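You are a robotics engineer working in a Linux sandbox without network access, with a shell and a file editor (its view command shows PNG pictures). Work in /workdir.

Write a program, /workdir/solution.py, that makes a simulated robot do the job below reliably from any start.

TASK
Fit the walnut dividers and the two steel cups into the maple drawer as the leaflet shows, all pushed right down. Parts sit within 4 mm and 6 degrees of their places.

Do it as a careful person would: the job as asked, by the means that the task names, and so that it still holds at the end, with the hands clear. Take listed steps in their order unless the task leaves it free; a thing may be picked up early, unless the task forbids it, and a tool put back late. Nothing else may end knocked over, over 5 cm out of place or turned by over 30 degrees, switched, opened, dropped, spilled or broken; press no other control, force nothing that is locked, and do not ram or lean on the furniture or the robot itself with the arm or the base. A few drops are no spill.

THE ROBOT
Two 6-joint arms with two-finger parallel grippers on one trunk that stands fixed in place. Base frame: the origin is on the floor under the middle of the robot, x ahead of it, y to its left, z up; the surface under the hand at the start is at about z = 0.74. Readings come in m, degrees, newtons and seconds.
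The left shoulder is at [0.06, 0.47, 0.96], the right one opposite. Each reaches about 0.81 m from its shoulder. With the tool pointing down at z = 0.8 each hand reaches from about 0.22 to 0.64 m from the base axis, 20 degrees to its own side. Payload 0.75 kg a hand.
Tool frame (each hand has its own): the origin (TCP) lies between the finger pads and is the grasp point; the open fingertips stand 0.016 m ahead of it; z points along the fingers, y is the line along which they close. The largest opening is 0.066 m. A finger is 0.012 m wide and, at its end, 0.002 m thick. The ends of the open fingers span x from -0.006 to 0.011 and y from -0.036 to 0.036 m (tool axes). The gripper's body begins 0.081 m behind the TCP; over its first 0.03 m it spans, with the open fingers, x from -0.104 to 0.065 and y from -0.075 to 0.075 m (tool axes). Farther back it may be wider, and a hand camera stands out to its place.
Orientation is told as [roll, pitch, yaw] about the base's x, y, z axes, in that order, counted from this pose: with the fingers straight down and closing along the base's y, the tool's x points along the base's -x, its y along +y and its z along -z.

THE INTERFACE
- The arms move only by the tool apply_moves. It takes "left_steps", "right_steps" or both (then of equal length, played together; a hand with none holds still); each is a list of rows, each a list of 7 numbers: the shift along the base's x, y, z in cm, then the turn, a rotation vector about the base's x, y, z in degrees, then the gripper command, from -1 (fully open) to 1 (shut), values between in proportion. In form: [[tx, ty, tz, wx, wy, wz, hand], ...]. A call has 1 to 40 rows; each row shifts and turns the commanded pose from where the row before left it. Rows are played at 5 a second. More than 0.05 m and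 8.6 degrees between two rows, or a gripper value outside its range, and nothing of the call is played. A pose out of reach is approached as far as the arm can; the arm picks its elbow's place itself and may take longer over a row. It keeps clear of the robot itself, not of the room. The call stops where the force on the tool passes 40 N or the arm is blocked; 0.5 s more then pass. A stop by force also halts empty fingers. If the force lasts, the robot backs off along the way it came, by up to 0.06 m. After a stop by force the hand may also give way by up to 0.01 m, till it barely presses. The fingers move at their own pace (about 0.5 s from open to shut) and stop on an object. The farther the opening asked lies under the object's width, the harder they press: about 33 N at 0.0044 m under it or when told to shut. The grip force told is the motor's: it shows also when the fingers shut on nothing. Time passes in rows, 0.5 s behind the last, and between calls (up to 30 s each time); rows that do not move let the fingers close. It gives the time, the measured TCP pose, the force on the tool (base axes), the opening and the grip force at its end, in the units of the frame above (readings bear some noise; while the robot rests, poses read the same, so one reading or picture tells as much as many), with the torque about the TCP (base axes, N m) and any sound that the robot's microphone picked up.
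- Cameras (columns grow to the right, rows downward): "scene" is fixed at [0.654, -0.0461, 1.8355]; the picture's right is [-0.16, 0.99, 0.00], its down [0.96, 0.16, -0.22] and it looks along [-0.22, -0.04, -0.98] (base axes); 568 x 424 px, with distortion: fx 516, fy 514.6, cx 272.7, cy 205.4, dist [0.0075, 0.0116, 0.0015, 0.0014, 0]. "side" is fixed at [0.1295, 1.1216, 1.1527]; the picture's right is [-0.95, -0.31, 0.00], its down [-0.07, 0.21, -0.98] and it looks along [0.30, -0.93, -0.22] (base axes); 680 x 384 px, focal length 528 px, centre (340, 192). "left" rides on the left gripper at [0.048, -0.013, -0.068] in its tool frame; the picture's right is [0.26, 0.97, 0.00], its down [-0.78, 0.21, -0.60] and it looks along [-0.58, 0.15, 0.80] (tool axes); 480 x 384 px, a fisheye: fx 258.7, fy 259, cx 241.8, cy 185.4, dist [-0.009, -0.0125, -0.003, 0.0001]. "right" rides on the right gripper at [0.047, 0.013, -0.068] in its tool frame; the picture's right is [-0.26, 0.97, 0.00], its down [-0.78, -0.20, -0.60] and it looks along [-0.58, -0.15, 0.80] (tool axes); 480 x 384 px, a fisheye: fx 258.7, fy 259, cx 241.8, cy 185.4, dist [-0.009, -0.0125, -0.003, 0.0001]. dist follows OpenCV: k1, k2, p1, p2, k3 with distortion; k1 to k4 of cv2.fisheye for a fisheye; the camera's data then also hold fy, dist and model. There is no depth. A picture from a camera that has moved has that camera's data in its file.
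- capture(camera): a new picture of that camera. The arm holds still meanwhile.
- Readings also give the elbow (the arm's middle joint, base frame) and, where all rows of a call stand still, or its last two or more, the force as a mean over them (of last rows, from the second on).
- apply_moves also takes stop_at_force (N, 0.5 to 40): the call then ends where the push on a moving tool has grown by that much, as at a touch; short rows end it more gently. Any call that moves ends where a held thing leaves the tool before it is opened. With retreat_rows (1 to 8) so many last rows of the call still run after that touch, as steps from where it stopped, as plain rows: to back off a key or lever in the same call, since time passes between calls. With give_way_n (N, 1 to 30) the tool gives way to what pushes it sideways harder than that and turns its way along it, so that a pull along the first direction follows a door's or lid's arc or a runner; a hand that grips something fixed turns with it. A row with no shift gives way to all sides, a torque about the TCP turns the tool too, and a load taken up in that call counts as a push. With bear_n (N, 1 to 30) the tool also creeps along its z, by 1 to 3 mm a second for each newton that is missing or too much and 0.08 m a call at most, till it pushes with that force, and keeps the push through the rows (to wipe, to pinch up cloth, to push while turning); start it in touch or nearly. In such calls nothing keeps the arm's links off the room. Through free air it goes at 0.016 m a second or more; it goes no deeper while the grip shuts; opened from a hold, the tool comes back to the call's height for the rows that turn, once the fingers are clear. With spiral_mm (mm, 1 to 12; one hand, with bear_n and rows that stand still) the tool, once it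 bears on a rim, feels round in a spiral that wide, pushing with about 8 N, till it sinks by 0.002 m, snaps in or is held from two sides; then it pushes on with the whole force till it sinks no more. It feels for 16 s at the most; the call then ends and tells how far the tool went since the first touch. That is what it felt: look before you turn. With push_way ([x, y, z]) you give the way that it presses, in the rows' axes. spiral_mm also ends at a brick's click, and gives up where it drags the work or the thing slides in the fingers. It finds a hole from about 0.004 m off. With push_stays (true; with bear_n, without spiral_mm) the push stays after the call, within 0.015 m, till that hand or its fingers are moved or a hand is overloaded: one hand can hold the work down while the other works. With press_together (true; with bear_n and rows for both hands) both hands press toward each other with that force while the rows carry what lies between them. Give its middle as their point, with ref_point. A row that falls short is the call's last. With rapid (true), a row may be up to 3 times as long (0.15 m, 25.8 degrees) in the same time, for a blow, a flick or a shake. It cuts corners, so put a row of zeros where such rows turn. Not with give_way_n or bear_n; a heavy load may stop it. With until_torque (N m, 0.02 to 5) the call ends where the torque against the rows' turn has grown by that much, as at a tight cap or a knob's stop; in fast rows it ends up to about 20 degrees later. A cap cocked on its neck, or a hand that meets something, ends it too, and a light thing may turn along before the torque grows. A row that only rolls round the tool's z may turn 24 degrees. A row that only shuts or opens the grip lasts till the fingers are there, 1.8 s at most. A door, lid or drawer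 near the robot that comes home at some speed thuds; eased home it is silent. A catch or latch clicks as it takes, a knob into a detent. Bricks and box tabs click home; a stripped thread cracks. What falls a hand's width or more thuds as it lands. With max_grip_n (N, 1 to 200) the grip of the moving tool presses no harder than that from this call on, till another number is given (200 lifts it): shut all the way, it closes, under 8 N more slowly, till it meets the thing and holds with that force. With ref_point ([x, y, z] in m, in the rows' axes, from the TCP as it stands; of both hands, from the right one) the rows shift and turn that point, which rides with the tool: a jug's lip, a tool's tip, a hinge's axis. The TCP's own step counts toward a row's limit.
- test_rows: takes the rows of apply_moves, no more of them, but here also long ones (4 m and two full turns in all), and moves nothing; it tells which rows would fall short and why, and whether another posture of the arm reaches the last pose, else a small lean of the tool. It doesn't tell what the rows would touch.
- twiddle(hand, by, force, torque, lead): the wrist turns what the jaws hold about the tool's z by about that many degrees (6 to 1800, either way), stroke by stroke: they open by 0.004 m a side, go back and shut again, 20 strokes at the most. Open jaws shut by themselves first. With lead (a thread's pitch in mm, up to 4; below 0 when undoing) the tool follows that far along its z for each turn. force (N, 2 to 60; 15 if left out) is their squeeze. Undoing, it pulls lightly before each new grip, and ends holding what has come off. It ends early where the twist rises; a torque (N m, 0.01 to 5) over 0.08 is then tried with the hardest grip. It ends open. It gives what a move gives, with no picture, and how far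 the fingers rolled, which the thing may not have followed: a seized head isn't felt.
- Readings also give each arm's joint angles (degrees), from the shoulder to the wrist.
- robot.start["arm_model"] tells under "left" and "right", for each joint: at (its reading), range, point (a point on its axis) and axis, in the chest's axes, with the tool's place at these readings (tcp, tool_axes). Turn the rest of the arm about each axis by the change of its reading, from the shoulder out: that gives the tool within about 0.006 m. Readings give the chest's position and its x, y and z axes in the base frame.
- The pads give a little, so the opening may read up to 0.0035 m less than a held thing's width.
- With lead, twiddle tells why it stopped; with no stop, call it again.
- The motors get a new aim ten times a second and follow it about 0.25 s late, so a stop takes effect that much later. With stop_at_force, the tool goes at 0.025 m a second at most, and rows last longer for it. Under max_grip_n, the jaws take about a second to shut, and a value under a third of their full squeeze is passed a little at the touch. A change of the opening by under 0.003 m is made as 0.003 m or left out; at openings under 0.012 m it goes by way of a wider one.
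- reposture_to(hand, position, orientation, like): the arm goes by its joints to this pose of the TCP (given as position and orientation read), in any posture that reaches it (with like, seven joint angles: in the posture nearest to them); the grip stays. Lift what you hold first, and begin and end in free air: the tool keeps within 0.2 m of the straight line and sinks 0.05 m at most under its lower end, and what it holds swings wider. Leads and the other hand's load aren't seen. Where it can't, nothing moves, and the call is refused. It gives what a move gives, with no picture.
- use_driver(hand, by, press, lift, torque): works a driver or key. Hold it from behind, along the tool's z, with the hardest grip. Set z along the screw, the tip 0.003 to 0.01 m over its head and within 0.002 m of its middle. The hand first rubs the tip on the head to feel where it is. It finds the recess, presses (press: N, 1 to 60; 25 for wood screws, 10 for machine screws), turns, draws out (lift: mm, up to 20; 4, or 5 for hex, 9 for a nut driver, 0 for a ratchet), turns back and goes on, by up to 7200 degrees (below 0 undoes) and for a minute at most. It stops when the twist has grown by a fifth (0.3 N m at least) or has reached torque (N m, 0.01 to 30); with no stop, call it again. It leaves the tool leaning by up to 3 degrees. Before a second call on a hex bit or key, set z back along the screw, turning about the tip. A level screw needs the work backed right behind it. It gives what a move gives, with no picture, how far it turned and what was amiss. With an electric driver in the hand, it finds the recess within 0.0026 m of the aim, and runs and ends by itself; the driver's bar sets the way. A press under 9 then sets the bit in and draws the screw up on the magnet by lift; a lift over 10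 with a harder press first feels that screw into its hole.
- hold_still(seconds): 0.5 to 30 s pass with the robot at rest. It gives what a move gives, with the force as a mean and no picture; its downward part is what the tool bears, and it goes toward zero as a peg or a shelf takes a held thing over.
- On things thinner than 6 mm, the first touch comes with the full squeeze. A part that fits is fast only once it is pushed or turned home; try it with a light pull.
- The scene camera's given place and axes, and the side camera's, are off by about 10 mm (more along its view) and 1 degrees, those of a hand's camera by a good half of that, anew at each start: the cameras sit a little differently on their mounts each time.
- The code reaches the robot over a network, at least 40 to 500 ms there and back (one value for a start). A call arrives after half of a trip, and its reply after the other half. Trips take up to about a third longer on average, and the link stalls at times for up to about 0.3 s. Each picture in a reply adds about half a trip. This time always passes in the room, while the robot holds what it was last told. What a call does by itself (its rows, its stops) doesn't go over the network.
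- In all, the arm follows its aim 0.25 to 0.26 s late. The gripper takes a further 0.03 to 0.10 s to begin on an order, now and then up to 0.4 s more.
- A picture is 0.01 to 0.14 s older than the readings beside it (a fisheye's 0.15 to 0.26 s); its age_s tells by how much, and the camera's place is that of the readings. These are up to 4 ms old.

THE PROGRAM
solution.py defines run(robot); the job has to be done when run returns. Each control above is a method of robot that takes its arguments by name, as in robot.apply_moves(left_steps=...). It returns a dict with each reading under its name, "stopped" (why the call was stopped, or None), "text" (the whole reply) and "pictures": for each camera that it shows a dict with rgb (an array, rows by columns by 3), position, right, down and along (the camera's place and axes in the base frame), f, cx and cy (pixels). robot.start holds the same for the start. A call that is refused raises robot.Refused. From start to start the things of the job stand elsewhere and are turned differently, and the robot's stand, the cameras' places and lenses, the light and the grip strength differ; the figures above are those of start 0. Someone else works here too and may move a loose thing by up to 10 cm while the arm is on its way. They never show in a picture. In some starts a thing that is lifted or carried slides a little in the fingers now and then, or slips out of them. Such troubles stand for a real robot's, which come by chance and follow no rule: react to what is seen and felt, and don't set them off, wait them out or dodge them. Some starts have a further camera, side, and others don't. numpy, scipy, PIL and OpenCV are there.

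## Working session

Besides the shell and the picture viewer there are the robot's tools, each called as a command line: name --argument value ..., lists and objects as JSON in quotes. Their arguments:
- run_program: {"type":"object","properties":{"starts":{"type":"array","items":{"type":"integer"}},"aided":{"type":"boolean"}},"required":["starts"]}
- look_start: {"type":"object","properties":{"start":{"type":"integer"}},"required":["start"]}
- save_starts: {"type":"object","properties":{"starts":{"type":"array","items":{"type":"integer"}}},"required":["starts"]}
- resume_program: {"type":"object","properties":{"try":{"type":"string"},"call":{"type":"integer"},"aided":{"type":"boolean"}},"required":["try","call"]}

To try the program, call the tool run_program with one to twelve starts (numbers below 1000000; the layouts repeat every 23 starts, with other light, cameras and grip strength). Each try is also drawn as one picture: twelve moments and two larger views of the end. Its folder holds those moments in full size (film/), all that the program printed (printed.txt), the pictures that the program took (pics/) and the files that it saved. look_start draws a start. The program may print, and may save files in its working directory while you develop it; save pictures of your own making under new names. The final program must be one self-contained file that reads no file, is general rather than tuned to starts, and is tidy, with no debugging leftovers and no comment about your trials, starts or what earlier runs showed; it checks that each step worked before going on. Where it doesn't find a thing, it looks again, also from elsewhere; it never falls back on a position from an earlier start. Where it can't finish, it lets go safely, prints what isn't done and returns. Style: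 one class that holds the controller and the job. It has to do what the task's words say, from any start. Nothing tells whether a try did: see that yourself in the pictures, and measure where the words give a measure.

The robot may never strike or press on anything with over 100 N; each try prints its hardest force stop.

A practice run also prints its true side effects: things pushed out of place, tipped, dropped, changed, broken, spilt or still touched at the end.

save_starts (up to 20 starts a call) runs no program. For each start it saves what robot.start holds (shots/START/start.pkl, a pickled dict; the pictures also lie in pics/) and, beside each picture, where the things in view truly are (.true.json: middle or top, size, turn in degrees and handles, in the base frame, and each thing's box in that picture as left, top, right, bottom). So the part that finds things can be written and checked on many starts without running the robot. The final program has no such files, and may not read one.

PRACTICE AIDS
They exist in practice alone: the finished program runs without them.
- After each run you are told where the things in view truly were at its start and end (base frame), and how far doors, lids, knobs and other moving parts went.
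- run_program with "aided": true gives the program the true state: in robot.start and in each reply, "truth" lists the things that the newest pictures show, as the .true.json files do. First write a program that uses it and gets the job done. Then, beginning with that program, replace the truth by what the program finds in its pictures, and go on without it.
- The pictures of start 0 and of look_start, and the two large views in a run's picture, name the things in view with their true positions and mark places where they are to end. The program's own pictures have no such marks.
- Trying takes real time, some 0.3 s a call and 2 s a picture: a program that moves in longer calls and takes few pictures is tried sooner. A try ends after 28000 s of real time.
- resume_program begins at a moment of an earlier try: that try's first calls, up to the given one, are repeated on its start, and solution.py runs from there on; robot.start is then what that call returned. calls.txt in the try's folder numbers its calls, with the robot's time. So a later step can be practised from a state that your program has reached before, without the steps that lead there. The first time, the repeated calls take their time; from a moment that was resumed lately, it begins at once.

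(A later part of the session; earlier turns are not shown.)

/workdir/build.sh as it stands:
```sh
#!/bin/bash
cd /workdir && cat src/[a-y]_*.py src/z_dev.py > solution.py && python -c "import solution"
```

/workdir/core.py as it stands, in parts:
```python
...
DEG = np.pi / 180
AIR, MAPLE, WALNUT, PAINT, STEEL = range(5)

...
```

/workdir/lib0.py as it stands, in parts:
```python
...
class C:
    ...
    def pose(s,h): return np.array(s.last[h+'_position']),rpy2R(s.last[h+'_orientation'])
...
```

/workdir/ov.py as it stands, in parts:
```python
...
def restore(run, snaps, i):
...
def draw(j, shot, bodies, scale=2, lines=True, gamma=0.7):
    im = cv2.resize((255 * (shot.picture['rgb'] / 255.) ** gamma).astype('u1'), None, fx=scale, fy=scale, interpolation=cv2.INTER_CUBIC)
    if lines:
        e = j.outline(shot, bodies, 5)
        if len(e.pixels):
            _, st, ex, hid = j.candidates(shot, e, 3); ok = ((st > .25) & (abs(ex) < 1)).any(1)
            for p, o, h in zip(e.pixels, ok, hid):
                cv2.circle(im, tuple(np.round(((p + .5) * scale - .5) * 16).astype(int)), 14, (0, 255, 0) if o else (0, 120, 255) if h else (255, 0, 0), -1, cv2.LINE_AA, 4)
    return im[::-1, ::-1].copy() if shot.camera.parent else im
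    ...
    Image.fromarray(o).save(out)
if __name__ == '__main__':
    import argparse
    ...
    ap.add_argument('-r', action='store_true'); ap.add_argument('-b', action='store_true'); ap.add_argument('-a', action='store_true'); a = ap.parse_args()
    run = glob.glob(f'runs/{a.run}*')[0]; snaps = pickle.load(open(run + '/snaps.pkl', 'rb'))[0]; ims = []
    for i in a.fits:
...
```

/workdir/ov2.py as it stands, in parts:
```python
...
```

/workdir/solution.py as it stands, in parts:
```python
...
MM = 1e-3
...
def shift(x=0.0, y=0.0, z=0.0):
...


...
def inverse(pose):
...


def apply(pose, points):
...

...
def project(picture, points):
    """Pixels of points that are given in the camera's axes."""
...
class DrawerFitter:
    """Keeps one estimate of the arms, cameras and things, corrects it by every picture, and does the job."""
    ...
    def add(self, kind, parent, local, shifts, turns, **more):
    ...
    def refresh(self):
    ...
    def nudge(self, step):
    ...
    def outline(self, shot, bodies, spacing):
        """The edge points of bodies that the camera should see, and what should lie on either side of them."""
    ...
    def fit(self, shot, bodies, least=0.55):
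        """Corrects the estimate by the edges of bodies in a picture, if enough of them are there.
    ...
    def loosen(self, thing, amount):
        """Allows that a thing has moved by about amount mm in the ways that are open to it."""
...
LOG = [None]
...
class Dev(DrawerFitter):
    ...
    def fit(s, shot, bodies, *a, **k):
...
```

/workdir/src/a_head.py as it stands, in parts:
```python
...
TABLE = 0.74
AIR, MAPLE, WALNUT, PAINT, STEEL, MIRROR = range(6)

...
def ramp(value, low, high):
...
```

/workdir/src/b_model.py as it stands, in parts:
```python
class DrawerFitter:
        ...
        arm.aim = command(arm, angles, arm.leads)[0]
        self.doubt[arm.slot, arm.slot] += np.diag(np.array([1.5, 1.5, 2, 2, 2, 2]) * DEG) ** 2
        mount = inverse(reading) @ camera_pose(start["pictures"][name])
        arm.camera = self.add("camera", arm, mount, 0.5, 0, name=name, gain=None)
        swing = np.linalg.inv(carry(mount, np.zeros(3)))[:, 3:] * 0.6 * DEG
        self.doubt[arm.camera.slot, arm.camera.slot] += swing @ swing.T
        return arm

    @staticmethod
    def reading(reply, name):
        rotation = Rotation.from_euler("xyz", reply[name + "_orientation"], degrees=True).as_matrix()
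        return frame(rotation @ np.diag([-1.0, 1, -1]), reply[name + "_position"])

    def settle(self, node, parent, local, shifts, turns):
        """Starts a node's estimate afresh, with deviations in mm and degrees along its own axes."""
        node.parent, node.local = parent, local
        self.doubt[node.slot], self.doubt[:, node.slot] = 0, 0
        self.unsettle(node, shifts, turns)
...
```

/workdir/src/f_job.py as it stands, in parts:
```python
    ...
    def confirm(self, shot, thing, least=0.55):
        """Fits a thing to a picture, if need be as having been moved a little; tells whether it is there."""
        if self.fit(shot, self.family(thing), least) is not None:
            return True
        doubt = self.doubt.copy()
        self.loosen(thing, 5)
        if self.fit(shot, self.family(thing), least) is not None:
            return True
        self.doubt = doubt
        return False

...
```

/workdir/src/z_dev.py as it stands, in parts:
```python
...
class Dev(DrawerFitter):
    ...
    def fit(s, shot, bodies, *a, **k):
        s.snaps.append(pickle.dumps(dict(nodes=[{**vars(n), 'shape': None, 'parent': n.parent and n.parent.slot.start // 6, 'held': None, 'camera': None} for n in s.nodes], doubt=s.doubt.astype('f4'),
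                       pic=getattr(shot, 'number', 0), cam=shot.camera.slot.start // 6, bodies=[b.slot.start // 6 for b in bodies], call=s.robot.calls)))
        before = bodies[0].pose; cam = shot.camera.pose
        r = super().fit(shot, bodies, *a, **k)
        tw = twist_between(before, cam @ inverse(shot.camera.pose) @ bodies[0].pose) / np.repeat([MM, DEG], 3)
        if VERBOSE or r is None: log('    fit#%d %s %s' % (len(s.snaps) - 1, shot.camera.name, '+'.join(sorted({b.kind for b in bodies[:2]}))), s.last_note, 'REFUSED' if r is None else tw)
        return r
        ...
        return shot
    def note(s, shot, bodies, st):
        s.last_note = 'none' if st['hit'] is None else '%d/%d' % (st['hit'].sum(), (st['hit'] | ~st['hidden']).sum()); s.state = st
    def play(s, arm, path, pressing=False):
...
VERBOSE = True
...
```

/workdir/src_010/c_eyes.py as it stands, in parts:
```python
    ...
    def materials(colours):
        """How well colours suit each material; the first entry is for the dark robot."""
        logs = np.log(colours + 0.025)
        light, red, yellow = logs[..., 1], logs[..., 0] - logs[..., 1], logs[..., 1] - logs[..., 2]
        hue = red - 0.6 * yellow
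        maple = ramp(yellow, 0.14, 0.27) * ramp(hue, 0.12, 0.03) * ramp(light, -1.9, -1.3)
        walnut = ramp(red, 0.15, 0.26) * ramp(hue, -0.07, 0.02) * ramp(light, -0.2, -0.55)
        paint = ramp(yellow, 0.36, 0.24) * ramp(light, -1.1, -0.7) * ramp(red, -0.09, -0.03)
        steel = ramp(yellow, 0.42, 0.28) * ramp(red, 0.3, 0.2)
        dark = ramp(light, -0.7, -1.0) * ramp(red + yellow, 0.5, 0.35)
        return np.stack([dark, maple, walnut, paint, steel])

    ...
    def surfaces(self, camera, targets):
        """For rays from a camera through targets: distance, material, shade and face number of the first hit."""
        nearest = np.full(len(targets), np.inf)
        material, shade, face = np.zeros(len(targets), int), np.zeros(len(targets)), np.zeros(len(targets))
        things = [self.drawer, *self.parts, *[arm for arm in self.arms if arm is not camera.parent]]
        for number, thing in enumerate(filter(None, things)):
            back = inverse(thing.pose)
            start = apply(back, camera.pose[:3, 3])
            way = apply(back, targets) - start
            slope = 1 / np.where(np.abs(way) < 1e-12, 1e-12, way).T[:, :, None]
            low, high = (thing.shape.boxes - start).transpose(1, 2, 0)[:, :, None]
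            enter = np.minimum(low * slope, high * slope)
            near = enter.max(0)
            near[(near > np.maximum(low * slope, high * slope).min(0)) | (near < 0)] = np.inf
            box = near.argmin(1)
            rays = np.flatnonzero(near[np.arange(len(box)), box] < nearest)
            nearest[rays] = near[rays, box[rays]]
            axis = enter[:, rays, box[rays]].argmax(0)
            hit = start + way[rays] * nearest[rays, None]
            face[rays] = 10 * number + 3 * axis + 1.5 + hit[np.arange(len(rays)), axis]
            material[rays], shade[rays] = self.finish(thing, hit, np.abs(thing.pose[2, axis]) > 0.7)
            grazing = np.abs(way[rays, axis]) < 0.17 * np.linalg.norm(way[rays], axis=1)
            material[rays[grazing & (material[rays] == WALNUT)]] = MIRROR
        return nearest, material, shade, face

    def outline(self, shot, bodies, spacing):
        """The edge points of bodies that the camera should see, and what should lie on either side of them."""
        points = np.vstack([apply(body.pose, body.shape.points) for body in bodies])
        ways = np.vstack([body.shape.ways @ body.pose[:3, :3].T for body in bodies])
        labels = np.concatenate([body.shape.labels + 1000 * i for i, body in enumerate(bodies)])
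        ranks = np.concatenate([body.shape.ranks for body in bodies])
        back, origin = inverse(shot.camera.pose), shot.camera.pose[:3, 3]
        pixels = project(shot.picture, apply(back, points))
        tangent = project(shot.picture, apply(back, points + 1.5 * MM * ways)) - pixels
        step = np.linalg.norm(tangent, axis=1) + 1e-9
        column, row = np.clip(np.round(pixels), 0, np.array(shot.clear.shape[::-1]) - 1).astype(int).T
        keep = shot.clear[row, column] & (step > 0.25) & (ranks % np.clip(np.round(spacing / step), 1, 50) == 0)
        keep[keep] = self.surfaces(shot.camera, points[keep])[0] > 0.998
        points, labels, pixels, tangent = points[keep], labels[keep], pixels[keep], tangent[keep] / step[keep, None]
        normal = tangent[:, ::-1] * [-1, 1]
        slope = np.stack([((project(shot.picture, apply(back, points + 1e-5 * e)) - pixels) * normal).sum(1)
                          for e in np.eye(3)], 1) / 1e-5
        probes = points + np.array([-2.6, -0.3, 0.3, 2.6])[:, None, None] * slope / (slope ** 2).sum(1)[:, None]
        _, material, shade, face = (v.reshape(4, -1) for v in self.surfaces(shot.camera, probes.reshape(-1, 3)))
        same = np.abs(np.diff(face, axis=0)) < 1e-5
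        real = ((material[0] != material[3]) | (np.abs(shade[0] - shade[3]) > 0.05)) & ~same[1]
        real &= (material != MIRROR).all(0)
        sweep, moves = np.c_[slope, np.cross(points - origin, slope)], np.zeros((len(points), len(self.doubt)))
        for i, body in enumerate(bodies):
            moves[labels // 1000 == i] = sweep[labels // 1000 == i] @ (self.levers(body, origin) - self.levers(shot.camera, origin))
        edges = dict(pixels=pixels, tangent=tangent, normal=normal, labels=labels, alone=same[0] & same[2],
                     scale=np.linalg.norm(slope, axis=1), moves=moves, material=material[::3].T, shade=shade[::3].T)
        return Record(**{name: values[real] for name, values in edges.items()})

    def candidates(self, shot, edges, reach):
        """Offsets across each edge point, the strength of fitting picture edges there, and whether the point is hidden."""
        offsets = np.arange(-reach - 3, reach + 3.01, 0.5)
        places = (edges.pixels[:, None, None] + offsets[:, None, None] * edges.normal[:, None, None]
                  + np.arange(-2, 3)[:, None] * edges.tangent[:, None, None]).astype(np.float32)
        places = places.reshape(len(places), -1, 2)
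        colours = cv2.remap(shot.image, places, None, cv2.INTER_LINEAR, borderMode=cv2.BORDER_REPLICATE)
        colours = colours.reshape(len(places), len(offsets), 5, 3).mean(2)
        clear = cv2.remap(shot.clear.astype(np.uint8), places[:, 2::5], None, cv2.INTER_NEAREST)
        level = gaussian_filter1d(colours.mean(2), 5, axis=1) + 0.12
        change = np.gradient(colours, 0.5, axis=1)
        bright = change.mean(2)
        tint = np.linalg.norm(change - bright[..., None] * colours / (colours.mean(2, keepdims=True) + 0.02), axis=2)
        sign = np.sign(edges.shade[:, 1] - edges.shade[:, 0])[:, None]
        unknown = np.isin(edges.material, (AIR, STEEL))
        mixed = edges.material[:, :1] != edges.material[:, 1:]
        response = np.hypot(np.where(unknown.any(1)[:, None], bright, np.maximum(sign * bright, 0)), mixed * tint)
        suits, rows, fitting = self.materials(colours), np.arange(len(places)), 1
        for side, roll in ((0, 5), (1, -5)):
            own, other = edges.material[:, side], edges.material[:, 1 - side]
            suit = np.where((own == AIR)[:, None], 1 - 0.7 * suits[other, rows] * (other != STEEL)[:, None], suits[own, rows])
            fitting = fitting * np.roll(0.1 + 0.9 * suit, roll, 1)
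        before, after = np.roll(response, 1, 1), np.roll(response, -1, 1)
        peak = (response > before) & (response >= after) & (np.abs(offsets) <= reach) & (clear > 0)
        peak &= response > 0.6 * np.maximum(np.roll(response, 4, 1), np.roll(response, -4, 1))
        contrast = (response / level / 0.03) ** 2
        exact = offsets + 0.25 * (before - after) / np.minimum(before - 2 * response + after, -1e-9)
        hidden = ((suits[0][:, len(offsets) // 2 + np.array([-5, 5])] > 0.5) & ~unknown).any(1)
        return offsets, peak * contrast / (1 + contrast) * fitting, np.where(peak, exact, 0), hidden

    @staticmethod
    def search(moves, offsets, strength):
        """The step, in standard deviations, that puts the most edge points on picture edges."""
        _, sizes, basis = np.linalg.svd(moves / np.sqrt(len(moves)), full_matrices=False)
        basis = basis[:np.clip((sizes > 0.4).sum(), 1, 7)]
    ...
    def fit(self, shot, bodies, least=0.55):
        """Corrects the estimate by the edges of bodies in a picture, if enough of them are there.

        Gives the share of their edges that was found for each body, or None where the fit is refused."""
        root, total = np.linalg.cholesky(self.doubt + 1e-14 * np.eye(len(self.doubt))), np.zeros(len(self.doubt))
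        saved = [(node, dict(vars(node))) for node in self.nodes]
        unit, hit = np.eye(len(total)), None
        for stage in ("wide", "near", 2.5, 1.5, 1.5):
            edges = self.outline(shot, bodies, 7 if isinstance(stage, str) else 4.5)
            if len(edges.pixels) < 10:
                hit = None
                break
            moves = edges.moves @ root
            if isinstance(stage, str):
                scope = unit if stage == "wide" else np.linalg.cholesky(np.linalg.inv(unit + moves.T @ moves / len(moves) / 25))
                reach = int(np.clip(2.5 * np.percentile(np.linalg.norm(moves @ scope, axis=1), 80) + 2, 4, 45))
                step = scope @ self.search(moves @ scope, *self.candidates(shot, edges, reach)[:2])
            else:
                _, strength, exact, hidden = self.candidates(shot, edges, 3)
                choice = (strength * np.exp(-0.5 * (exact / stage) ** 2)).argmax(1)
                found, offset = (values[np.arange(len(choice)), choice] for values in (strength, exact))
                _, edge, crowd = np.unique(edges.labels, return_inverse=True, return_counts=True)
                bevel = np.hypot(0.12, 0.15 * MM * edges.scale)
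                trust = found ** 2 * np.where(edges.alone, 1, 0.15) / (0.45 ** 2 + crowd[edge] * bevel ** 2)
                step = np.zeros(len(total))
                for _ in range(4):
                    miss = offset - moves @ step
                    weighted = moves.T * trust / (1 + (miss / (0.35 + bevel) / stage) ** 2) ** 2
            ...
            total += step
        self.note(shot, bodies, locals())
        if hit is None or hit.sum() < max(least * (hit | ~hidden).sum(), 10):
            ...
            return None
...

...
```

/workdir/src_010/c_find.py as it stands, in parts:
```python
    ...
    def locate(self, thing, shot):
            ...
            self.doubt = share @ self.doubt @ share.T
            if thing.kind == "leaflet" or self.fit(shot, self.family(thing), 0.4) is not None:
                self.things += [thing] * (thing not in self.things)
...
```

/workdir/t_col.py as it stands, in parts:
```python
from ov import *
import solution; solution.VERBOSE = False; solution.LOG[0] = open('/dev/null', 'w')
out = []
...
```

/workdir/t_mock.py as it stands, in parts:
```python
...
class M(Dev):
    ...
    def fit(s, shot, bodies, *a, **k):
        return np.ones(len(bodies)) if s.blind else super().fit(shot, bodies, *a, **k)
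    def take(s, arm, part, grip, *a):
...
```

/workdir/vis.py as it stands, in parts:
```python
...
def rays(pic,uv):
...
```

View /workdir/tmp/ov.png

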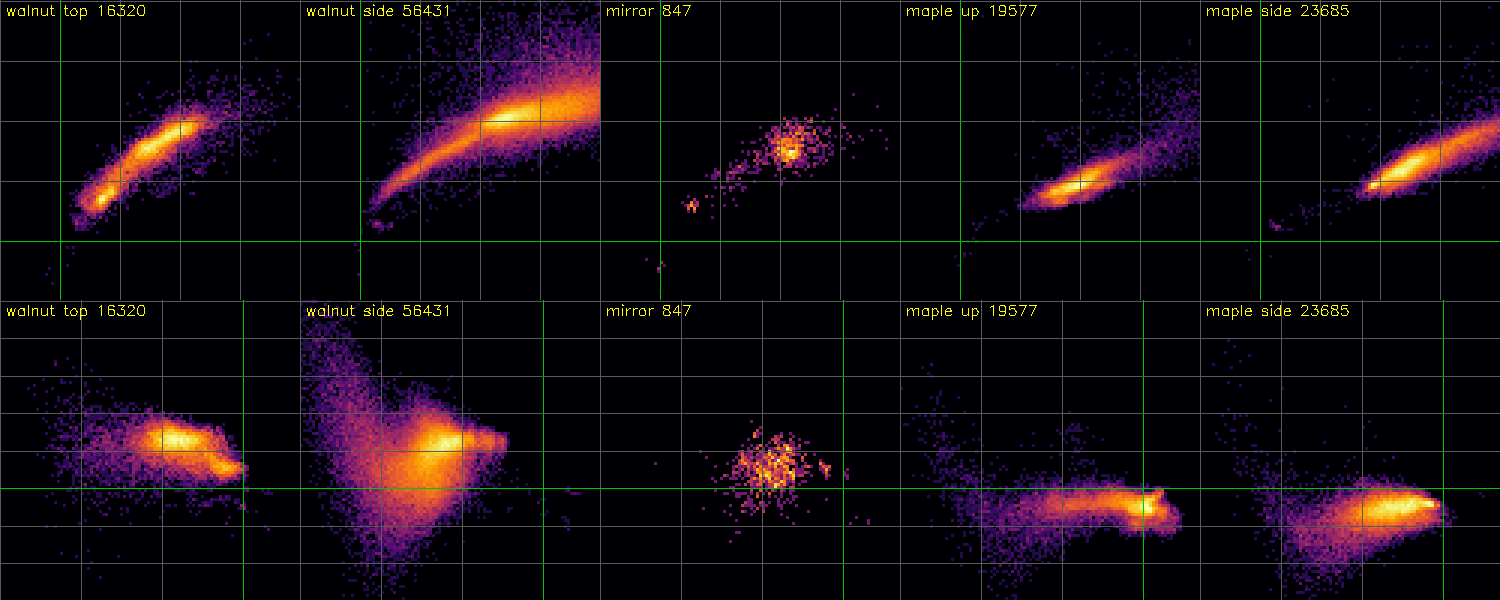

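```bash
cd /workdir && grep -n "fit#.*REFUSED" runs/010_start22/log.txt | tail -22 | cut -c1-70 | paste - - | head -12;  grep -n "fit#.*REFUSED" runs/010_start17/log.txt | head -16 | cut -c1-70 | paste - - ; S=1.05 C=3 python ov2.py 010_6:364r 010_6:368r 010_6:371r 010_6:451r 010_6:449r 010_6:23r
```

```text
155:    fit#124 right long 5/62 REFUSED	156:    fit#125 right long 15/59 REFUSED
161:    fit#129 right long 4/64 REFUSED	162:    fit#130 right long 27/60 REFUSED
167:    fit#134 right long 13/62 REFUSED	194:    fit#155 right cross 42/77 REFUSED
203:    fit#163 right cross 3/45 REFUSED	204:    fit#164 right cross 17/43 REFUSED
208:    fit#168 right cross 3/43 REFUSED	209:    fit#169 right cross 16/44 REFUSED
214:    fit#173 right cross 3/47 REFUSED	215:    fit#174 right cross 18/48 REFUSED
220:    fit#178 right cross 2/44 REFUSED	221:    fit#179 right cross 20/45 REFUSED
224:    fit#181 right drawer+long 249/465 REFUSED	225:    fit#182 right drawer+long 255/468 REFUSED
226:    fit#183 left cross 53/114 REFUSED	227:    fit#184 left cross 63/115 REFUSED
228:    fit#185 right cross 3/45 REFUSED	229:    fit#186 right cross 22/45 REFUSED
231:    fit#187 right cross 2/46 REFUSED	232:    fit#188 right cross 21/47 REFUSED
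75:    fit#57 left long 45/104 REFUSED	76:    fit#58 left long 45/104 REFUSED
80:    fit#62 left long 69/149 REFUSED	81:    fit#63 left long 69/150 REFUSED
82:    fit#64 right long 124/228 REFUSED	83:    fit#65 right long 123/229 REFUSED
99:    fit#79 right long 64/129 REFUSED	100:    fit#80 right long 63/126 REFUSED
104:    fit#83 left long 113/218 REFUSED	105:    fit#84 left long 110/218 REFUSED
106:    fit#85 right long 62/127 REFUSED	107:    fit#86 right long 62/124 REFUSED
119:    fit#96 right long 58/128 REFUSED	120:    fit#97 right long 61/127 REFUSED
123:    fit#100 left long 102/207 REFUSED	124:    fit#101 left long 102/207 REFUSED
```

View /workdir/tmp/ov.png

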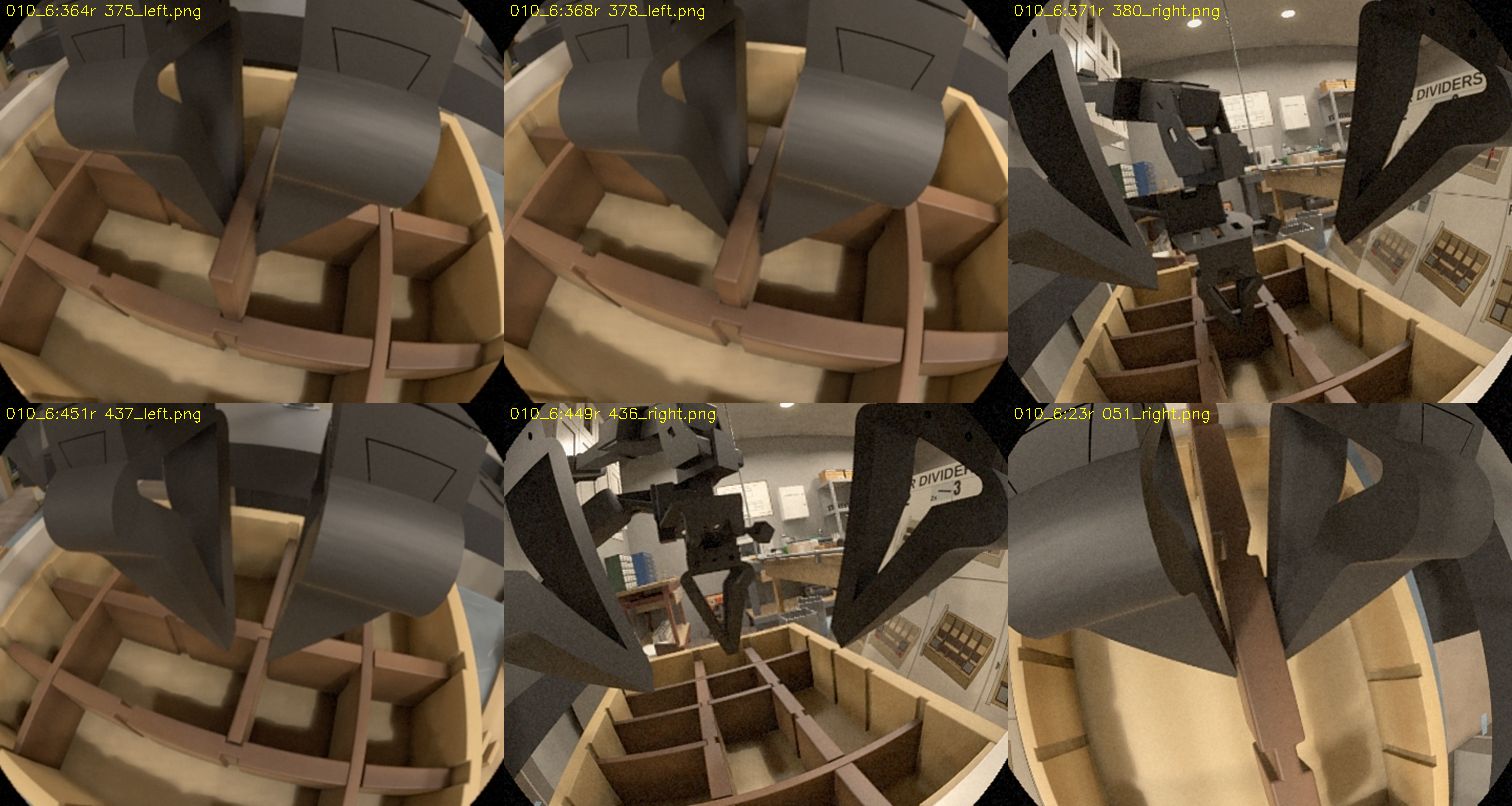

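```bash
cd /workdir && cat > t_bench.py <<'EOF'
"""t_bench.py RUNGLOB STRIDE: replays logged fits: acceptance, convergence from a disturbed prior, false acceptance"""
import os; os.environ['OMP_NUM_THREADS'] = os.environ['OPENBLAS_NUM_THREADS'] = '1'
from ov import *
import solution, copy, time; solution.VERBOSE = False; solution.LOG[0] = open('/dev/null', 'w'); cv2.setNumThreads(1)
from multiprocessing import Pool
def save(j): return [(n, dict(vars(n))) for n in j.nodes], j.doubt.copy()
def load(j, s):
    for n, v in s[0]: vars(n).update(v)
    j.doubt = s[1].copy()
def work(a):
    run, stride = a
    snaps = pickle.load(open(run + '/snaps.pkl', 'rb'))[0]; meta = [pickle.loads(s) for s in snaps]; out = []; seen = set(); count = {}
    for i, m in enumerate(meta):
        key = (m['pic'], m['bodies'][0], len(m['bodies']))
        if key in seen: continue
        seen.add(key); n = m['nodes']; b = n[m['bodies'][0]]; cam = n[m['cam']]
        cat = ('scene ' + ('drawer' if b['kind'] == 'drawer' else 'cup' if b['kind'] == 'cup' else 'rest') if cam['name'] == 'scene' else 'drawer' if b['kind'] == 'drawer' else 'rest' if len(m['bodies']) > 1 else
               ('cup ' if b['kind'] == 'cup' else '') + ('free' if b['parent'] is None else 'own' if b['parent'] == cam['parent'] else 'watched' if n[b['parent']]['kind'] == 'hand' else 'seated' if n[b['parent']]['kind'] == 'drawer' else 'on rest'))
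        count[cat] = count.get(cat, 0) + 1
        if count[cat] % (stride * (2 if cat == 'drawer' else 1) if cat not in ('seated', 'scene rest', 'scene cup') else 1): continue
        j, shot, bodies, f = restore(run, snaps, i); s0 = save(j); rnd = np.random.default_rng(i); t0 = time.process_time()
        r = DrawerFitter.fit(j, shot, bodies); cpu = time.process_time() - t0; st = j.state; share = st.get('share', 0) if st['hit'] is not None else -1
        if st['hit'] is not None and 'share' not in st: share = st['hit'].sum() / max(1, (st['hit'] | ~st['hidden']).sum())
        rel = inverse(shot.camera.pose) @ bodies[0].pose; pts = bodies[0].shape.points[::10]
        e = j.outline(shot, bodies, 5); 
        load(j, s0)
        if bodies[0].kind != 'drawer': j.loosen(bodies[0], 1.5)
        j.nudge(np.linalg.cholesky(j.doubt + 1e-14 * np.eye(len(j.doubt))) @ rnd.normal(size=len(j.doubt)))
        r2 = DrawerFitter.fit(j, shot, bodies); rel2 = inverse(shot.camera.pose) @ bodies[0].pose
        px = [project(shot.picture, apply(T, pts)) for T in (rel, rel2)]; inside = (px[0] > 0).all(1) & (px[0] < shot.clear.shape[::-1]).all(1)
        gap = np.sqrt(np.mean(np.sum((apply(rel, pts) - apply(rel2, pts)) ** 2, 1))) / MM if r is not None and r2 is not None else np.nan
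        load(j, s0); false = []
        for k in range(2):
            load(j, s0); way = rnd.normal(size=3) * [1, 1, .3] + [0, 1.5 * rnd.choice([-1, 1]), 0]; way = bodies[0].pose[:3, :3] @ way; way *= 22 * MM / np.linalg.norm(way)
            for b in bodies:
                if b.parent not in bodies: b.local = b.local @ shift(*(b.pose[:3, :3].T @ way))
            j.refresh(); r3 = DrawerFitter.fit(j, shot, bodies); rel3 = inverse(shot.camera.pose) @ bodies[0].pose
            false.append(r3 is not None and np.linalg.norm(rel3[:3, 3] - rel[:3, 3]) > 6 * MM)
        out.append(dict(run=run[5:].replace('_start', '_'), i=i, cat=cat, ok=r is not None, share=share, ok2=r2 is not None, gap=gap, false=np.mean(false), n=len(e.pixels), cpu=cpu))
    return out
if __name__ == '__main__':
    runs = sorted(sum((glob.glob(f'runs/{g}*') for g in sys.argv[1].split(',')), []), key=lambda r: -os.path.getsize(r + '/snaps.pkl'))
    with Pool(2) as p: R = sum(p.map(work, [(r, int(sys.argv[2])) for r in runs], 1), [])
    pickle.dump(R, open('tmp/bench.pkl', 'wb'))
    for cat in sorted({r['cat'] for r in R}):
        X = [r for r in R if r['cat'] == cat]; g = lambda k: np.array([r[k] for r in X], float)
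        print('%-13s n=%3d pts %3.0f ok %.2f ok2 %.2f share %.2f %.2f %.2f gap50/90 %.2f %.2f >2mm %.2f false %.2f cpu %.2f' % (cat, len(X), np.median(g('n')), g('ok').mean(), g('ok2').mean(), *np.percentile(g('share'), [5, 20, 50]), *np.nanpercentile(np.r_[g('gap'), 0], [50, 90]), (g('gap') > 2).mean(), g('false').mean(), g('cpu').mean()),
              ' '.join('%s:%d' % (r['run'], r['i']) for r in X if not r['ok'])[:70])
EOF
time python t_bench.py 010 4
```

```text
drawer        n= 85 pts 406 ok 0.98 ok2 0.98 share 0.61 0.75 0.82 gap50/90 0.23 0.45 >2mm 0.00 false 0.00 cpu 0.21 010_6:201 010_22:181
on rest       n= 21 pts  77 ok 1.00 ok2 0.90 share 0.64 0.74 0.91 gap50/90 1.31 4.60 >2mm 0.33 false 0.02 cpu 0.09 
own           n= 90 pts  45 ok 0.78 ok2 0.74 share 0.07 0.53 0.67 gap50/90 1.40 3.78 >2mm 0.23 false 0.00 cpu 0.07 010_6:123 010_6:143 010_6:242 010_6:411 010_6:665 010_11:132 010_11:15
rest          n= 18 pts 188 ok 0.89 ok2 0.83 share 0.49 0.78 0.88 gap50/90 0.94 3.58 >2mm 0.28 false 0.19 cpu 0.16 010_11:267 010_2:231
scene cup     n= 57 pts  49 ok 0.82 ok2 0.72 share 0.47 0.56 0.71 gap50/90 1.70 3.19 >2mm 0.28 false 0.04 cpu 0.05 010_6:378 010_6:380 010_6:416 010_6:455 010_6:496 010_6:530 010_6:567 
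scene drawer  n=  5 pts 445 ok 1.00 ok2 1.00 share 0.77 0.77 0.80 gap50/90 0.32 0.60 >2mm 0.00 false 0.00 cpu 0.28 
scene rest    n= 37 pts 101 ok 0.95 ok2 0.95 share 0.61 0.72 0.82 gap50/90 1.01 2.33 >2mm 0.16 false 0.20 cpu 0.09 010_2:224 010_2:226
seated        n= 44 pts  92 ok 0.80 ok2 0.75 share 0.31 0.57 0.76 gap50/90 0.55 1.14 >2mm 0.02 false 0.02 cpu 0.08 010_6:148 010_6:257 010_6:297 010_6:339 010_6:449 010_6:451 010_11:259
watched       n= 79 pts 111 ok 0.72 ok2 0.72 share 0.33 0.51 0.67 gap50/90 0.40 1.02 >2mm 0.03 false 0.04 cpu 0.08 010_6:236 010_6:404 010_6:429 010_6:480 010_6:524 010_6:547 010_6:588 
real	1m49.401s
user	3m20.333s
sys	0m0.864s
```

```bash
cd /workdir && cat > ed.py <<'EOF'
def sub(path, old, new):
    path = path if '/' in path or path.endswith('.py') else 'src/' + path + '.py'
    s = open(path).read(); assert s.count(old) == 1, (path, old, s.count(old)); open(path, 'w').write(s.replace(old, new))
def between(path, first, last, new):
    path = path if '/' in path or path.endswith('.py') else 'src/' + path + '.py'
    s = open(path).read(); assert s.count(first) == 1, (path, first, s.count(first)); a = s.index(first); b = s.index(last, a) if last else len(s)
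    open(path, 'w').write(s[:a] + new + s[b:])
EOF
python - <<'EOF'
from ed import *
between('c_eyes', "        hue = red - 0.6 * yellow\n", "        paint = ramp(", '''        hue, blur = red - yellow * (0.8 - 0.33 * np.minimum(yellow, 1.2)), 0.06 * ramp(light, -1.2, -2.4)
        maple = ramp(yellow, 0.14, 0.27) * ramp(hue - blur, 0.04, -0.02) * ramp(light, -3.0, -2.3)
        walnut = ramp(red, 0.04, 0.1) * ramp(hue + blur, -0.035, 0.015) * ramp(light + 1.5 * np.minimum(red, 0.4), 0.45, 0.15)
''')
sub('c_eyes', "        real &= (material != MIRROR).all(0)\n", "")
sub('c_eyes', """            grazing = np.abs(way[rays, axis]) < 0.17 * np.linalg.norm(way[rays], axis=1)
            material[rays[grazing & (material[rays] == WALNUT)]] = MIRROR
""", """            grazing[rays] = (np.abs(way[rays, axis]) < 0.17 * np.linalg.norm(way[rays], axis=1)) & (material[rays] == WALNUT)
""")
sub('c_eyes', "        material, shade, face = np.zeros(len(targets), int), np.zeros(len(targets)), np.zeros(len(targets))\n",
 "        material, shade, face, grazing = (np.zeros(len(targets), kind) for kind in (int, float, float, bool))\n")
sub('c_eyes', "        return nearest, material, shade, face\n", "        return nearest, material, shade, face, grazing\n")
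sub('c_eyes', "        _, material, shade, face = (v", "        _, material, shade, face, grazing = (v")
sub('c_eyes', "alone=same[0] & same[2],\n", "alone=same[0] & same[2] & ~grazing.any(0),\n")
sub('c_eyes', "material=material[::3].T, shade=shade[::3].T)", "material=material[::3].T,\n                     sign=np.sign(shade[3] - shade[0]) * ~(grazing | np.isin(material, (AIR, STEEL)))[::3].any(0))")
between('c_eyes', "        sign = np.sign(edges.shade", "    @staticmethod\n    def search", '''        unknown = np.isin(edges.material, (AIR, STEEL))
        mixed = edges.material[:, :1] != edges.material[:, 1:]
        response = np.hypot(bright, np.where(mixed, 1, 0.5) * tint)
        suits, rows, sides = self.materials(colours), np.arange(len(places)), []
        for side, roll in ((0, 5), (1, -5)):
            own, other = edges.material[:, side], edges.material[:, 1 - side]
            suit = np.where((own == AIR)[:, None], 1 - 0.7 * suits[other, rows] * (other != STEEL)[:, None], suits[own, rows])
            sides.append(np.roll(0.15 + 0.85 * suit, roll, 1))
        fitting = sides[0] * sides[1]
        before, after = np.roll(response, 1, 1), np.roll(response, -1, 1)
        peak = (response > before) & (response >= after) & (np.abs(offsets) <= reach) & (clear > 0)
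        peak &= response > 0.6 * np.maximum(np.roll(response, 4, 1), np.roll(response, -4, 1))
        contrast = (response / level / 0.03) ** 2
        strength = peak * contrast / (1 + contrast) * fitting * np.where(edges.sign[:, None] * bright < 0, np.where(mixed, 0.8, 0.45), 1)
        exact = offsets + 0.25 * (before - after) / np.minimum(before - 2 * response + after, -1e-9)
        middle = len(offsets) // 2
        hidden = ((suits[0][:, [middle - 5, middle + 5]] > 0.5) & ~unknown).any(1)
        return offsets, strength, np.where(peak, exact, 0), ~hidden * (1 - 0.7 * fitting[:, middle] * ~unknown.all(1))

''')
sub('c_eyes', "the strength of fitting picture edges there, and whether the point is hidden.", "the strength of fitting picture edges there, and how much a lack of them tells.")
sub('c_eyes', "_, strength, exact, hidden = self", "_, strength, exact, telling = self")
between('c_eyes', "        self.note(shot, bodies, locals())", "    def note(", '''        share = 0 if hit is None or hit.sum() < 10 else hit.sum() / np.maximum(hit, telling).sum()
        self.note(shot, bodies, locals())
        if share < least:
            for node, state in saved:
                vars(node).update(state)
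            return False
        self.doubt = root @ np.linalg.solve(weighted @ moves + unit, root.T)
        return True

''')
sub('c_eyes', '''if enough of them are there.

        Gives the share of their edges that was found for each body, or None where the fit is refused."""''', '''if enough of them are there; tells whether so."""''')
sub('c_find', "0.4) is not None:", "0.45):")
s = open('src/f_job.py').read().replace("least) is not None:", "least):"); open('src/f_job.py', 'w').write(s)
sub('a_head', "AIR, MAPLE, WALNUT, PAINT, STEEL, MIRROR = range(6)", "AIR, MAPLE, WALNUT, PAINT, STEEL = range(5)")
sub('z_dev', "if VERBOSE or r is None:", "if VERBOSE or not r:"); sub('z_dev', "'REFUSED' if r is None else tw", "tw if r else 'REFUSED'")
sub('z_dev', "'%d/%d' % (st['hit'].sum(), (st['hit'] | ~st['hidden']).sum())", "'%d/%d %.2f' % (st['hit'].sum(), len(st['hit']), st['share'])")
sub('t_bench.py', "r is not None and r2 is not None", "r and r2"); sub('t_bench.py', "r3 is not None and", "r3 and"); sub('t_bench.py', "ok=r is not None", "ok=r"); sub('t_bench.py', "ok2=r2 is not None", "ok2=r2")
sub('t_mock.py', "return np.ones(len(bodies)) if s.blind", "return True if s.blind")
sub('ov.py', "(0, 120, 255) if h else", "(0, 120, 255) if h < .5 else")
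EOF
./build.sh && time python t_bench.py 010 4
```

```text
drawer        n= 85 pts 418 ok 1.00 ok2 1.00 share 0.81 0.91 0.95 gap50/90 0.22 0.48 >2mm 0.00 false 0.04 cpu 0.21 
on rest       n= 21 pts 183 ok 0.90 ok2 0.90 share 0.38 0.79 0.92 gap50/90 0.87 5.25 >2mm 0.33 false 0.02 cpu 0.10 010_11:276 010_11:290
own           n= 90 pts  94 ok 0.91 ok2 0.93 share 0.45 0.67 0.81 gap50/90 1.36 3.93 >2mm 0.32 false 0.00 cpu 0.07 010_6:123 010_11:320 010_2:184 010_0:165 010_0:203 010_22:84 010_22:12
rest          n= 18 pts 310 ok 0.94 ok2 0.89 share 0.65 0.88 0.94 gap50/90 0.70 2.63 >2mm 0.22 false 0.14 cpu 0.17 010_11:267
scene cup     n= 57 pts  50 ok 0.89 ok2 0.72 share 0.46 0.58 0.71 gap50/90 1.62 3.17 >2mm 0.28 false 0.03 cpu 0.05 010_6:378 010_6:380 010_6:416 010_6:455 010_6:496 010_2:212
scene drawer  n=  5 pts 558 ok 1.00 ok2 1.00 share 0.82 0.85 0.93 gap50/90 0.31 0.58 >2mm 0.00 false 0.00 cpu 0.28 
scene rest    n= 37 pts 106 ok 0.95 ok2 0.95 share 0.63 0.87 0.94 gap50/90 0.95 2.11 >2mm 0.16 false 0.23 cpu 0.09 010_2:224 010_2:226
seated        n= 44 pts 114 ok 0.98 ok2 0.95 share 0.62 0.80 0.93 gap50/90 0.58 1.92 >2mm 0.09 false 0.07 cpu 0.08 010_6:339
watched       n= 79 pts 135 ok 1.00 ok2 0.97 share 0.77 0.86 0.91 gap50/90 0.46 1.74 >2mm 0.09 false 0.17 cpu 0.08 
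real	1m49.680s
user	3m21.491s
sys	0m0.843s
```

```bash
cd /workdir && S=1.05 C=3 python ov2.py 010_11:276 010_11:267 010_6:123 010_11:320 010_2:184 010_22:84 010_22:124 010_6:339 010_0:165
```

```text
Traceback (most recent call last):
  File "/workdir/ov2.py", line 9, in <module>
    if 'b' not in flags and 'r' not in flags: j.fit(shot, bodies, 0)
                                              ~~~~~^^^^^^^^^^^^^^^^^
  File "/workdir/solution.py", line 1257, in fit
    r = super().fit(shot, bodies, *a, **k)
  File "/workdir/solution.py", line 618, in fit
    self.doubt = root @ np.linalg.solve(weighted @ moves + unit, root.T)
                                        ^^^^^^^^
UnboundLocalError: cannot access local variable 'weighted' where it is not associated with a value
```

View /workdir/tmp/ov.png

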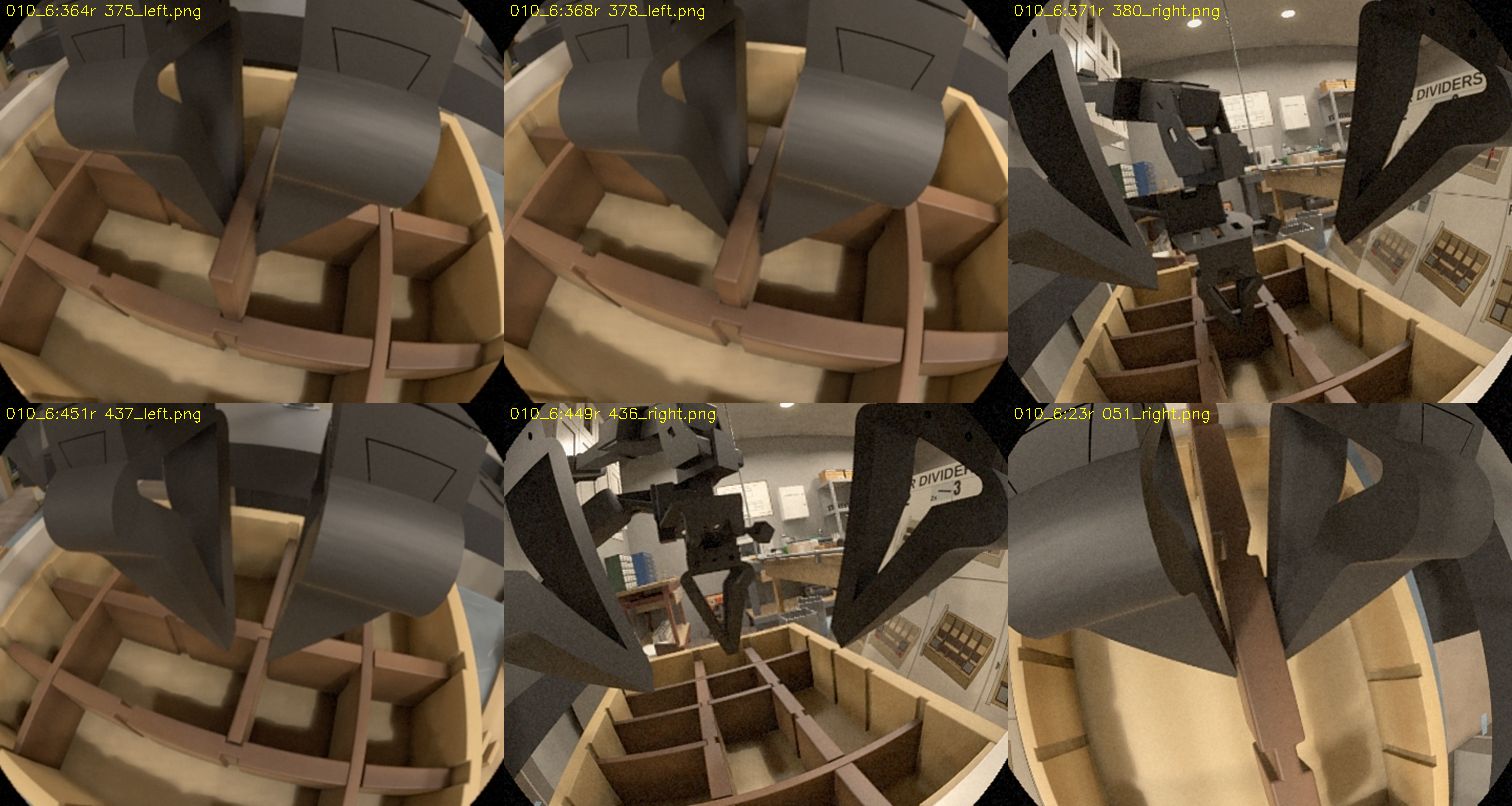

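```bash
cd /workdir && sed -i 's/j.fit(shot, bodies, 0)/j.fit(shot, bodies, 0.001)/' ov2.py ov.py && S=1.05 C=3 python ov2.py 010_11:276 010_11:267 010_6:123 010_11:320 010_2:184 010_22:84 010_22:124 010_6:339 010_0:165
```

```text
(no output)
```

View /workdir/tmp/ov.png

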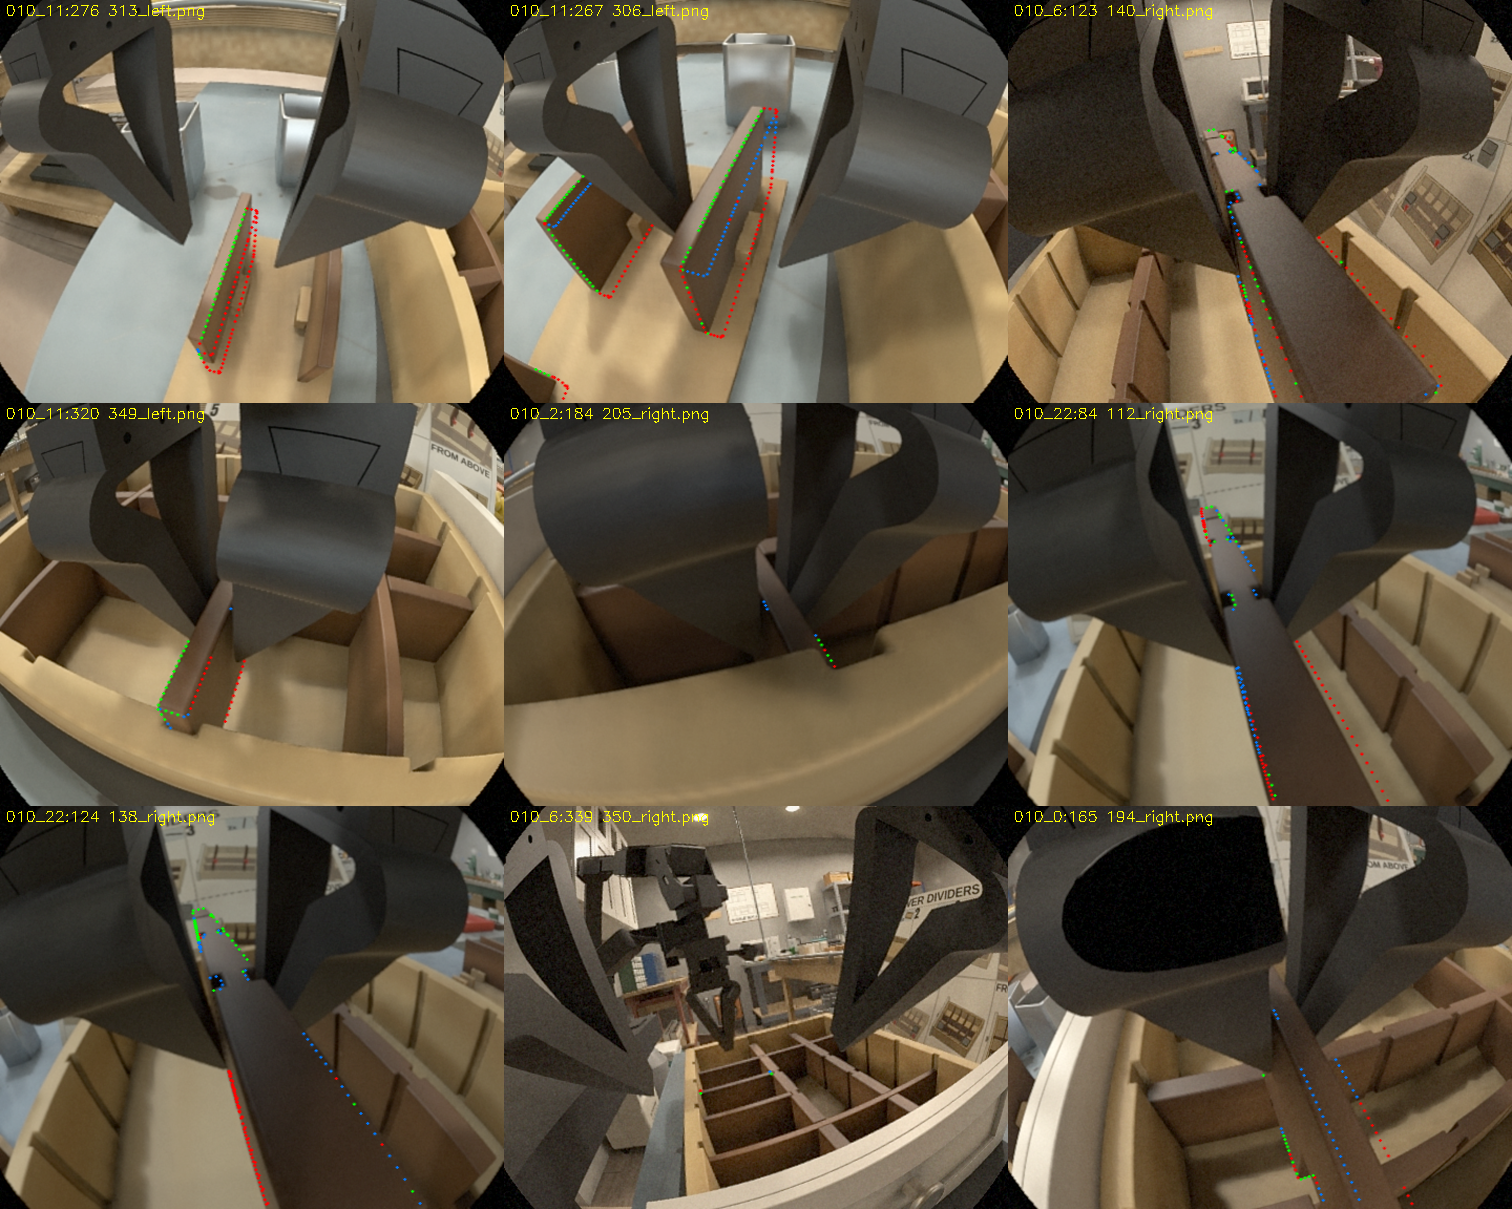

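```bash
cd /workdir && sed -n '/fit#135 /,/fit#170 /p' runs/010_start0/log.txt | grep -v "drawer" | cut -c1-150; S=1.05 C=3 python ov2.py 010_0:141b 010_0:149b 010_0:157b 010_0:165b 010_22:80b 010_22:78b
```

```text
    fit#135 left cross 63/71 [ 0.1  0.  -0.3 -0.   0.3  0. ]
    fit#136 right cross 32/40 [ 0.  0. -0.  0. -0. -0.]
[132 288s] down    cross [-0.4 -0.7 -0.9] [-0.4 -1.3 -1.6] F [-0.4 -2.1  9.1] inhand [ 0.3 -0.7 -0.1  0.8  0.5  0.2]
    fit#139 left cross 120/126 [ 0.1 -0.  -0.  -0.2  0.  -0. ]
    fit#140 right cross 10/33 REFUSED
    fit#141 right cross 12/35 REFUSED
[136 293s] seated  cross [ 0.4 -0.7 -0.2] [ 0.4 -0.6 -0.2] F [ 0.5  0.1 -1.8] inhand 
[136 293s] PLAN cross pick cost 1.7 right at=-10,0 w=7 lean=15 cam=-1 lift 0 [-91.6   0. ]
    fit#142 right cross 50/61 [ 1.2  0.1 -0.1 -0.2 -0.  -0.3]
    fit#143 right cross 68/90 [-0.5 -0.1  1.3 -0.1 -0.   0.1]
    fit#144 right cross 74/113 [-0.2  0.4 -0.1  0.1 -0.1  0.1]
    fit#145 right cross 33/51 [ 0.5 -0.  -0.6 -0.  -0.6  0. ]
[147 314s] PLAN cross held cost 1.7 right at=-9,-0 w=7 lean=15 cam=-1 lift 0 [-91.6   0. ]
    fit#148 left cross 77/92 [-0.2 -0.2  0.4 -0.   0.3 -0.1]
    fit#149 right cross 34/43 [ 0.1  0.  -0.   0.1 -0.  -0. ]
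    fit#152 left cross 87/115 [ 0.4 -0.1  0.6 -0.1  0.5  0. ]
    fit#153 right cross 29/44 [-0.3  0.  -0.  -0.  -0.1  0. ]
[156 345s] hover   cross [-0.5 -1.6 79.9] [-0.5 -0.7 77.4] F [-1.9 -2.2  0. ] inhand [ 0.6 -0.1 -0.6  0.1  0.3  0. ]
    fit#156 left cross 95/124 [ 0.1 -0.2 -0.3 -0.1  0.  -0.1]
    fit#157 right cross 27/45 [-0.  0. -0.  0.  0. -0.]
[159 348s] hover   cross [ 1.9  1.3 67.6] [ 1.8 -1.9 67.1] F [ 5.3  6.2 -1.6] inhand [ 0.6 -0.1 -0.3  0.2  0.4  0.1]
    fit#160 left cross 95/125 [-0.2 -0.2  0.  -0.   0.1 -0. ]
    fit#161 right cross 27/43 [ 0.  0. -0.  0. -0. -0.]
[162 352s] down    cross [ 2.1  0.8 62.4] [ 2.1  0.7 62.6] F [ 3.7  4.7 -0.3] inhand [ 0.7 -0.2 -0.4  0.2  0.5  0.1]
    fit#164 left cross 79/132 [-0.4 -0.1  0.6 -0.  -1.4 -0.1]
    fit#165 right cross 8/44 REFUSED
    fit#166 right cross 36/43 [-0.4  0.  -0.8  0.1 -3.3 -0. ]
[165 356s] down    cross [ 4.3  4.5 47.5] [ 3.2  2.7 70. ] F [-4.  -2.6 16.2] inhand [ 1.5 -0.2 -0.5  0.3 -4.2  0.2]
    fit#169 left cross 94/128 [ 1.1 -0.1  0.9 -0.1  1.   0. ]
    fit#170 right cross 26/43 [-0.  0. -0.  0. -0. -0.]
```

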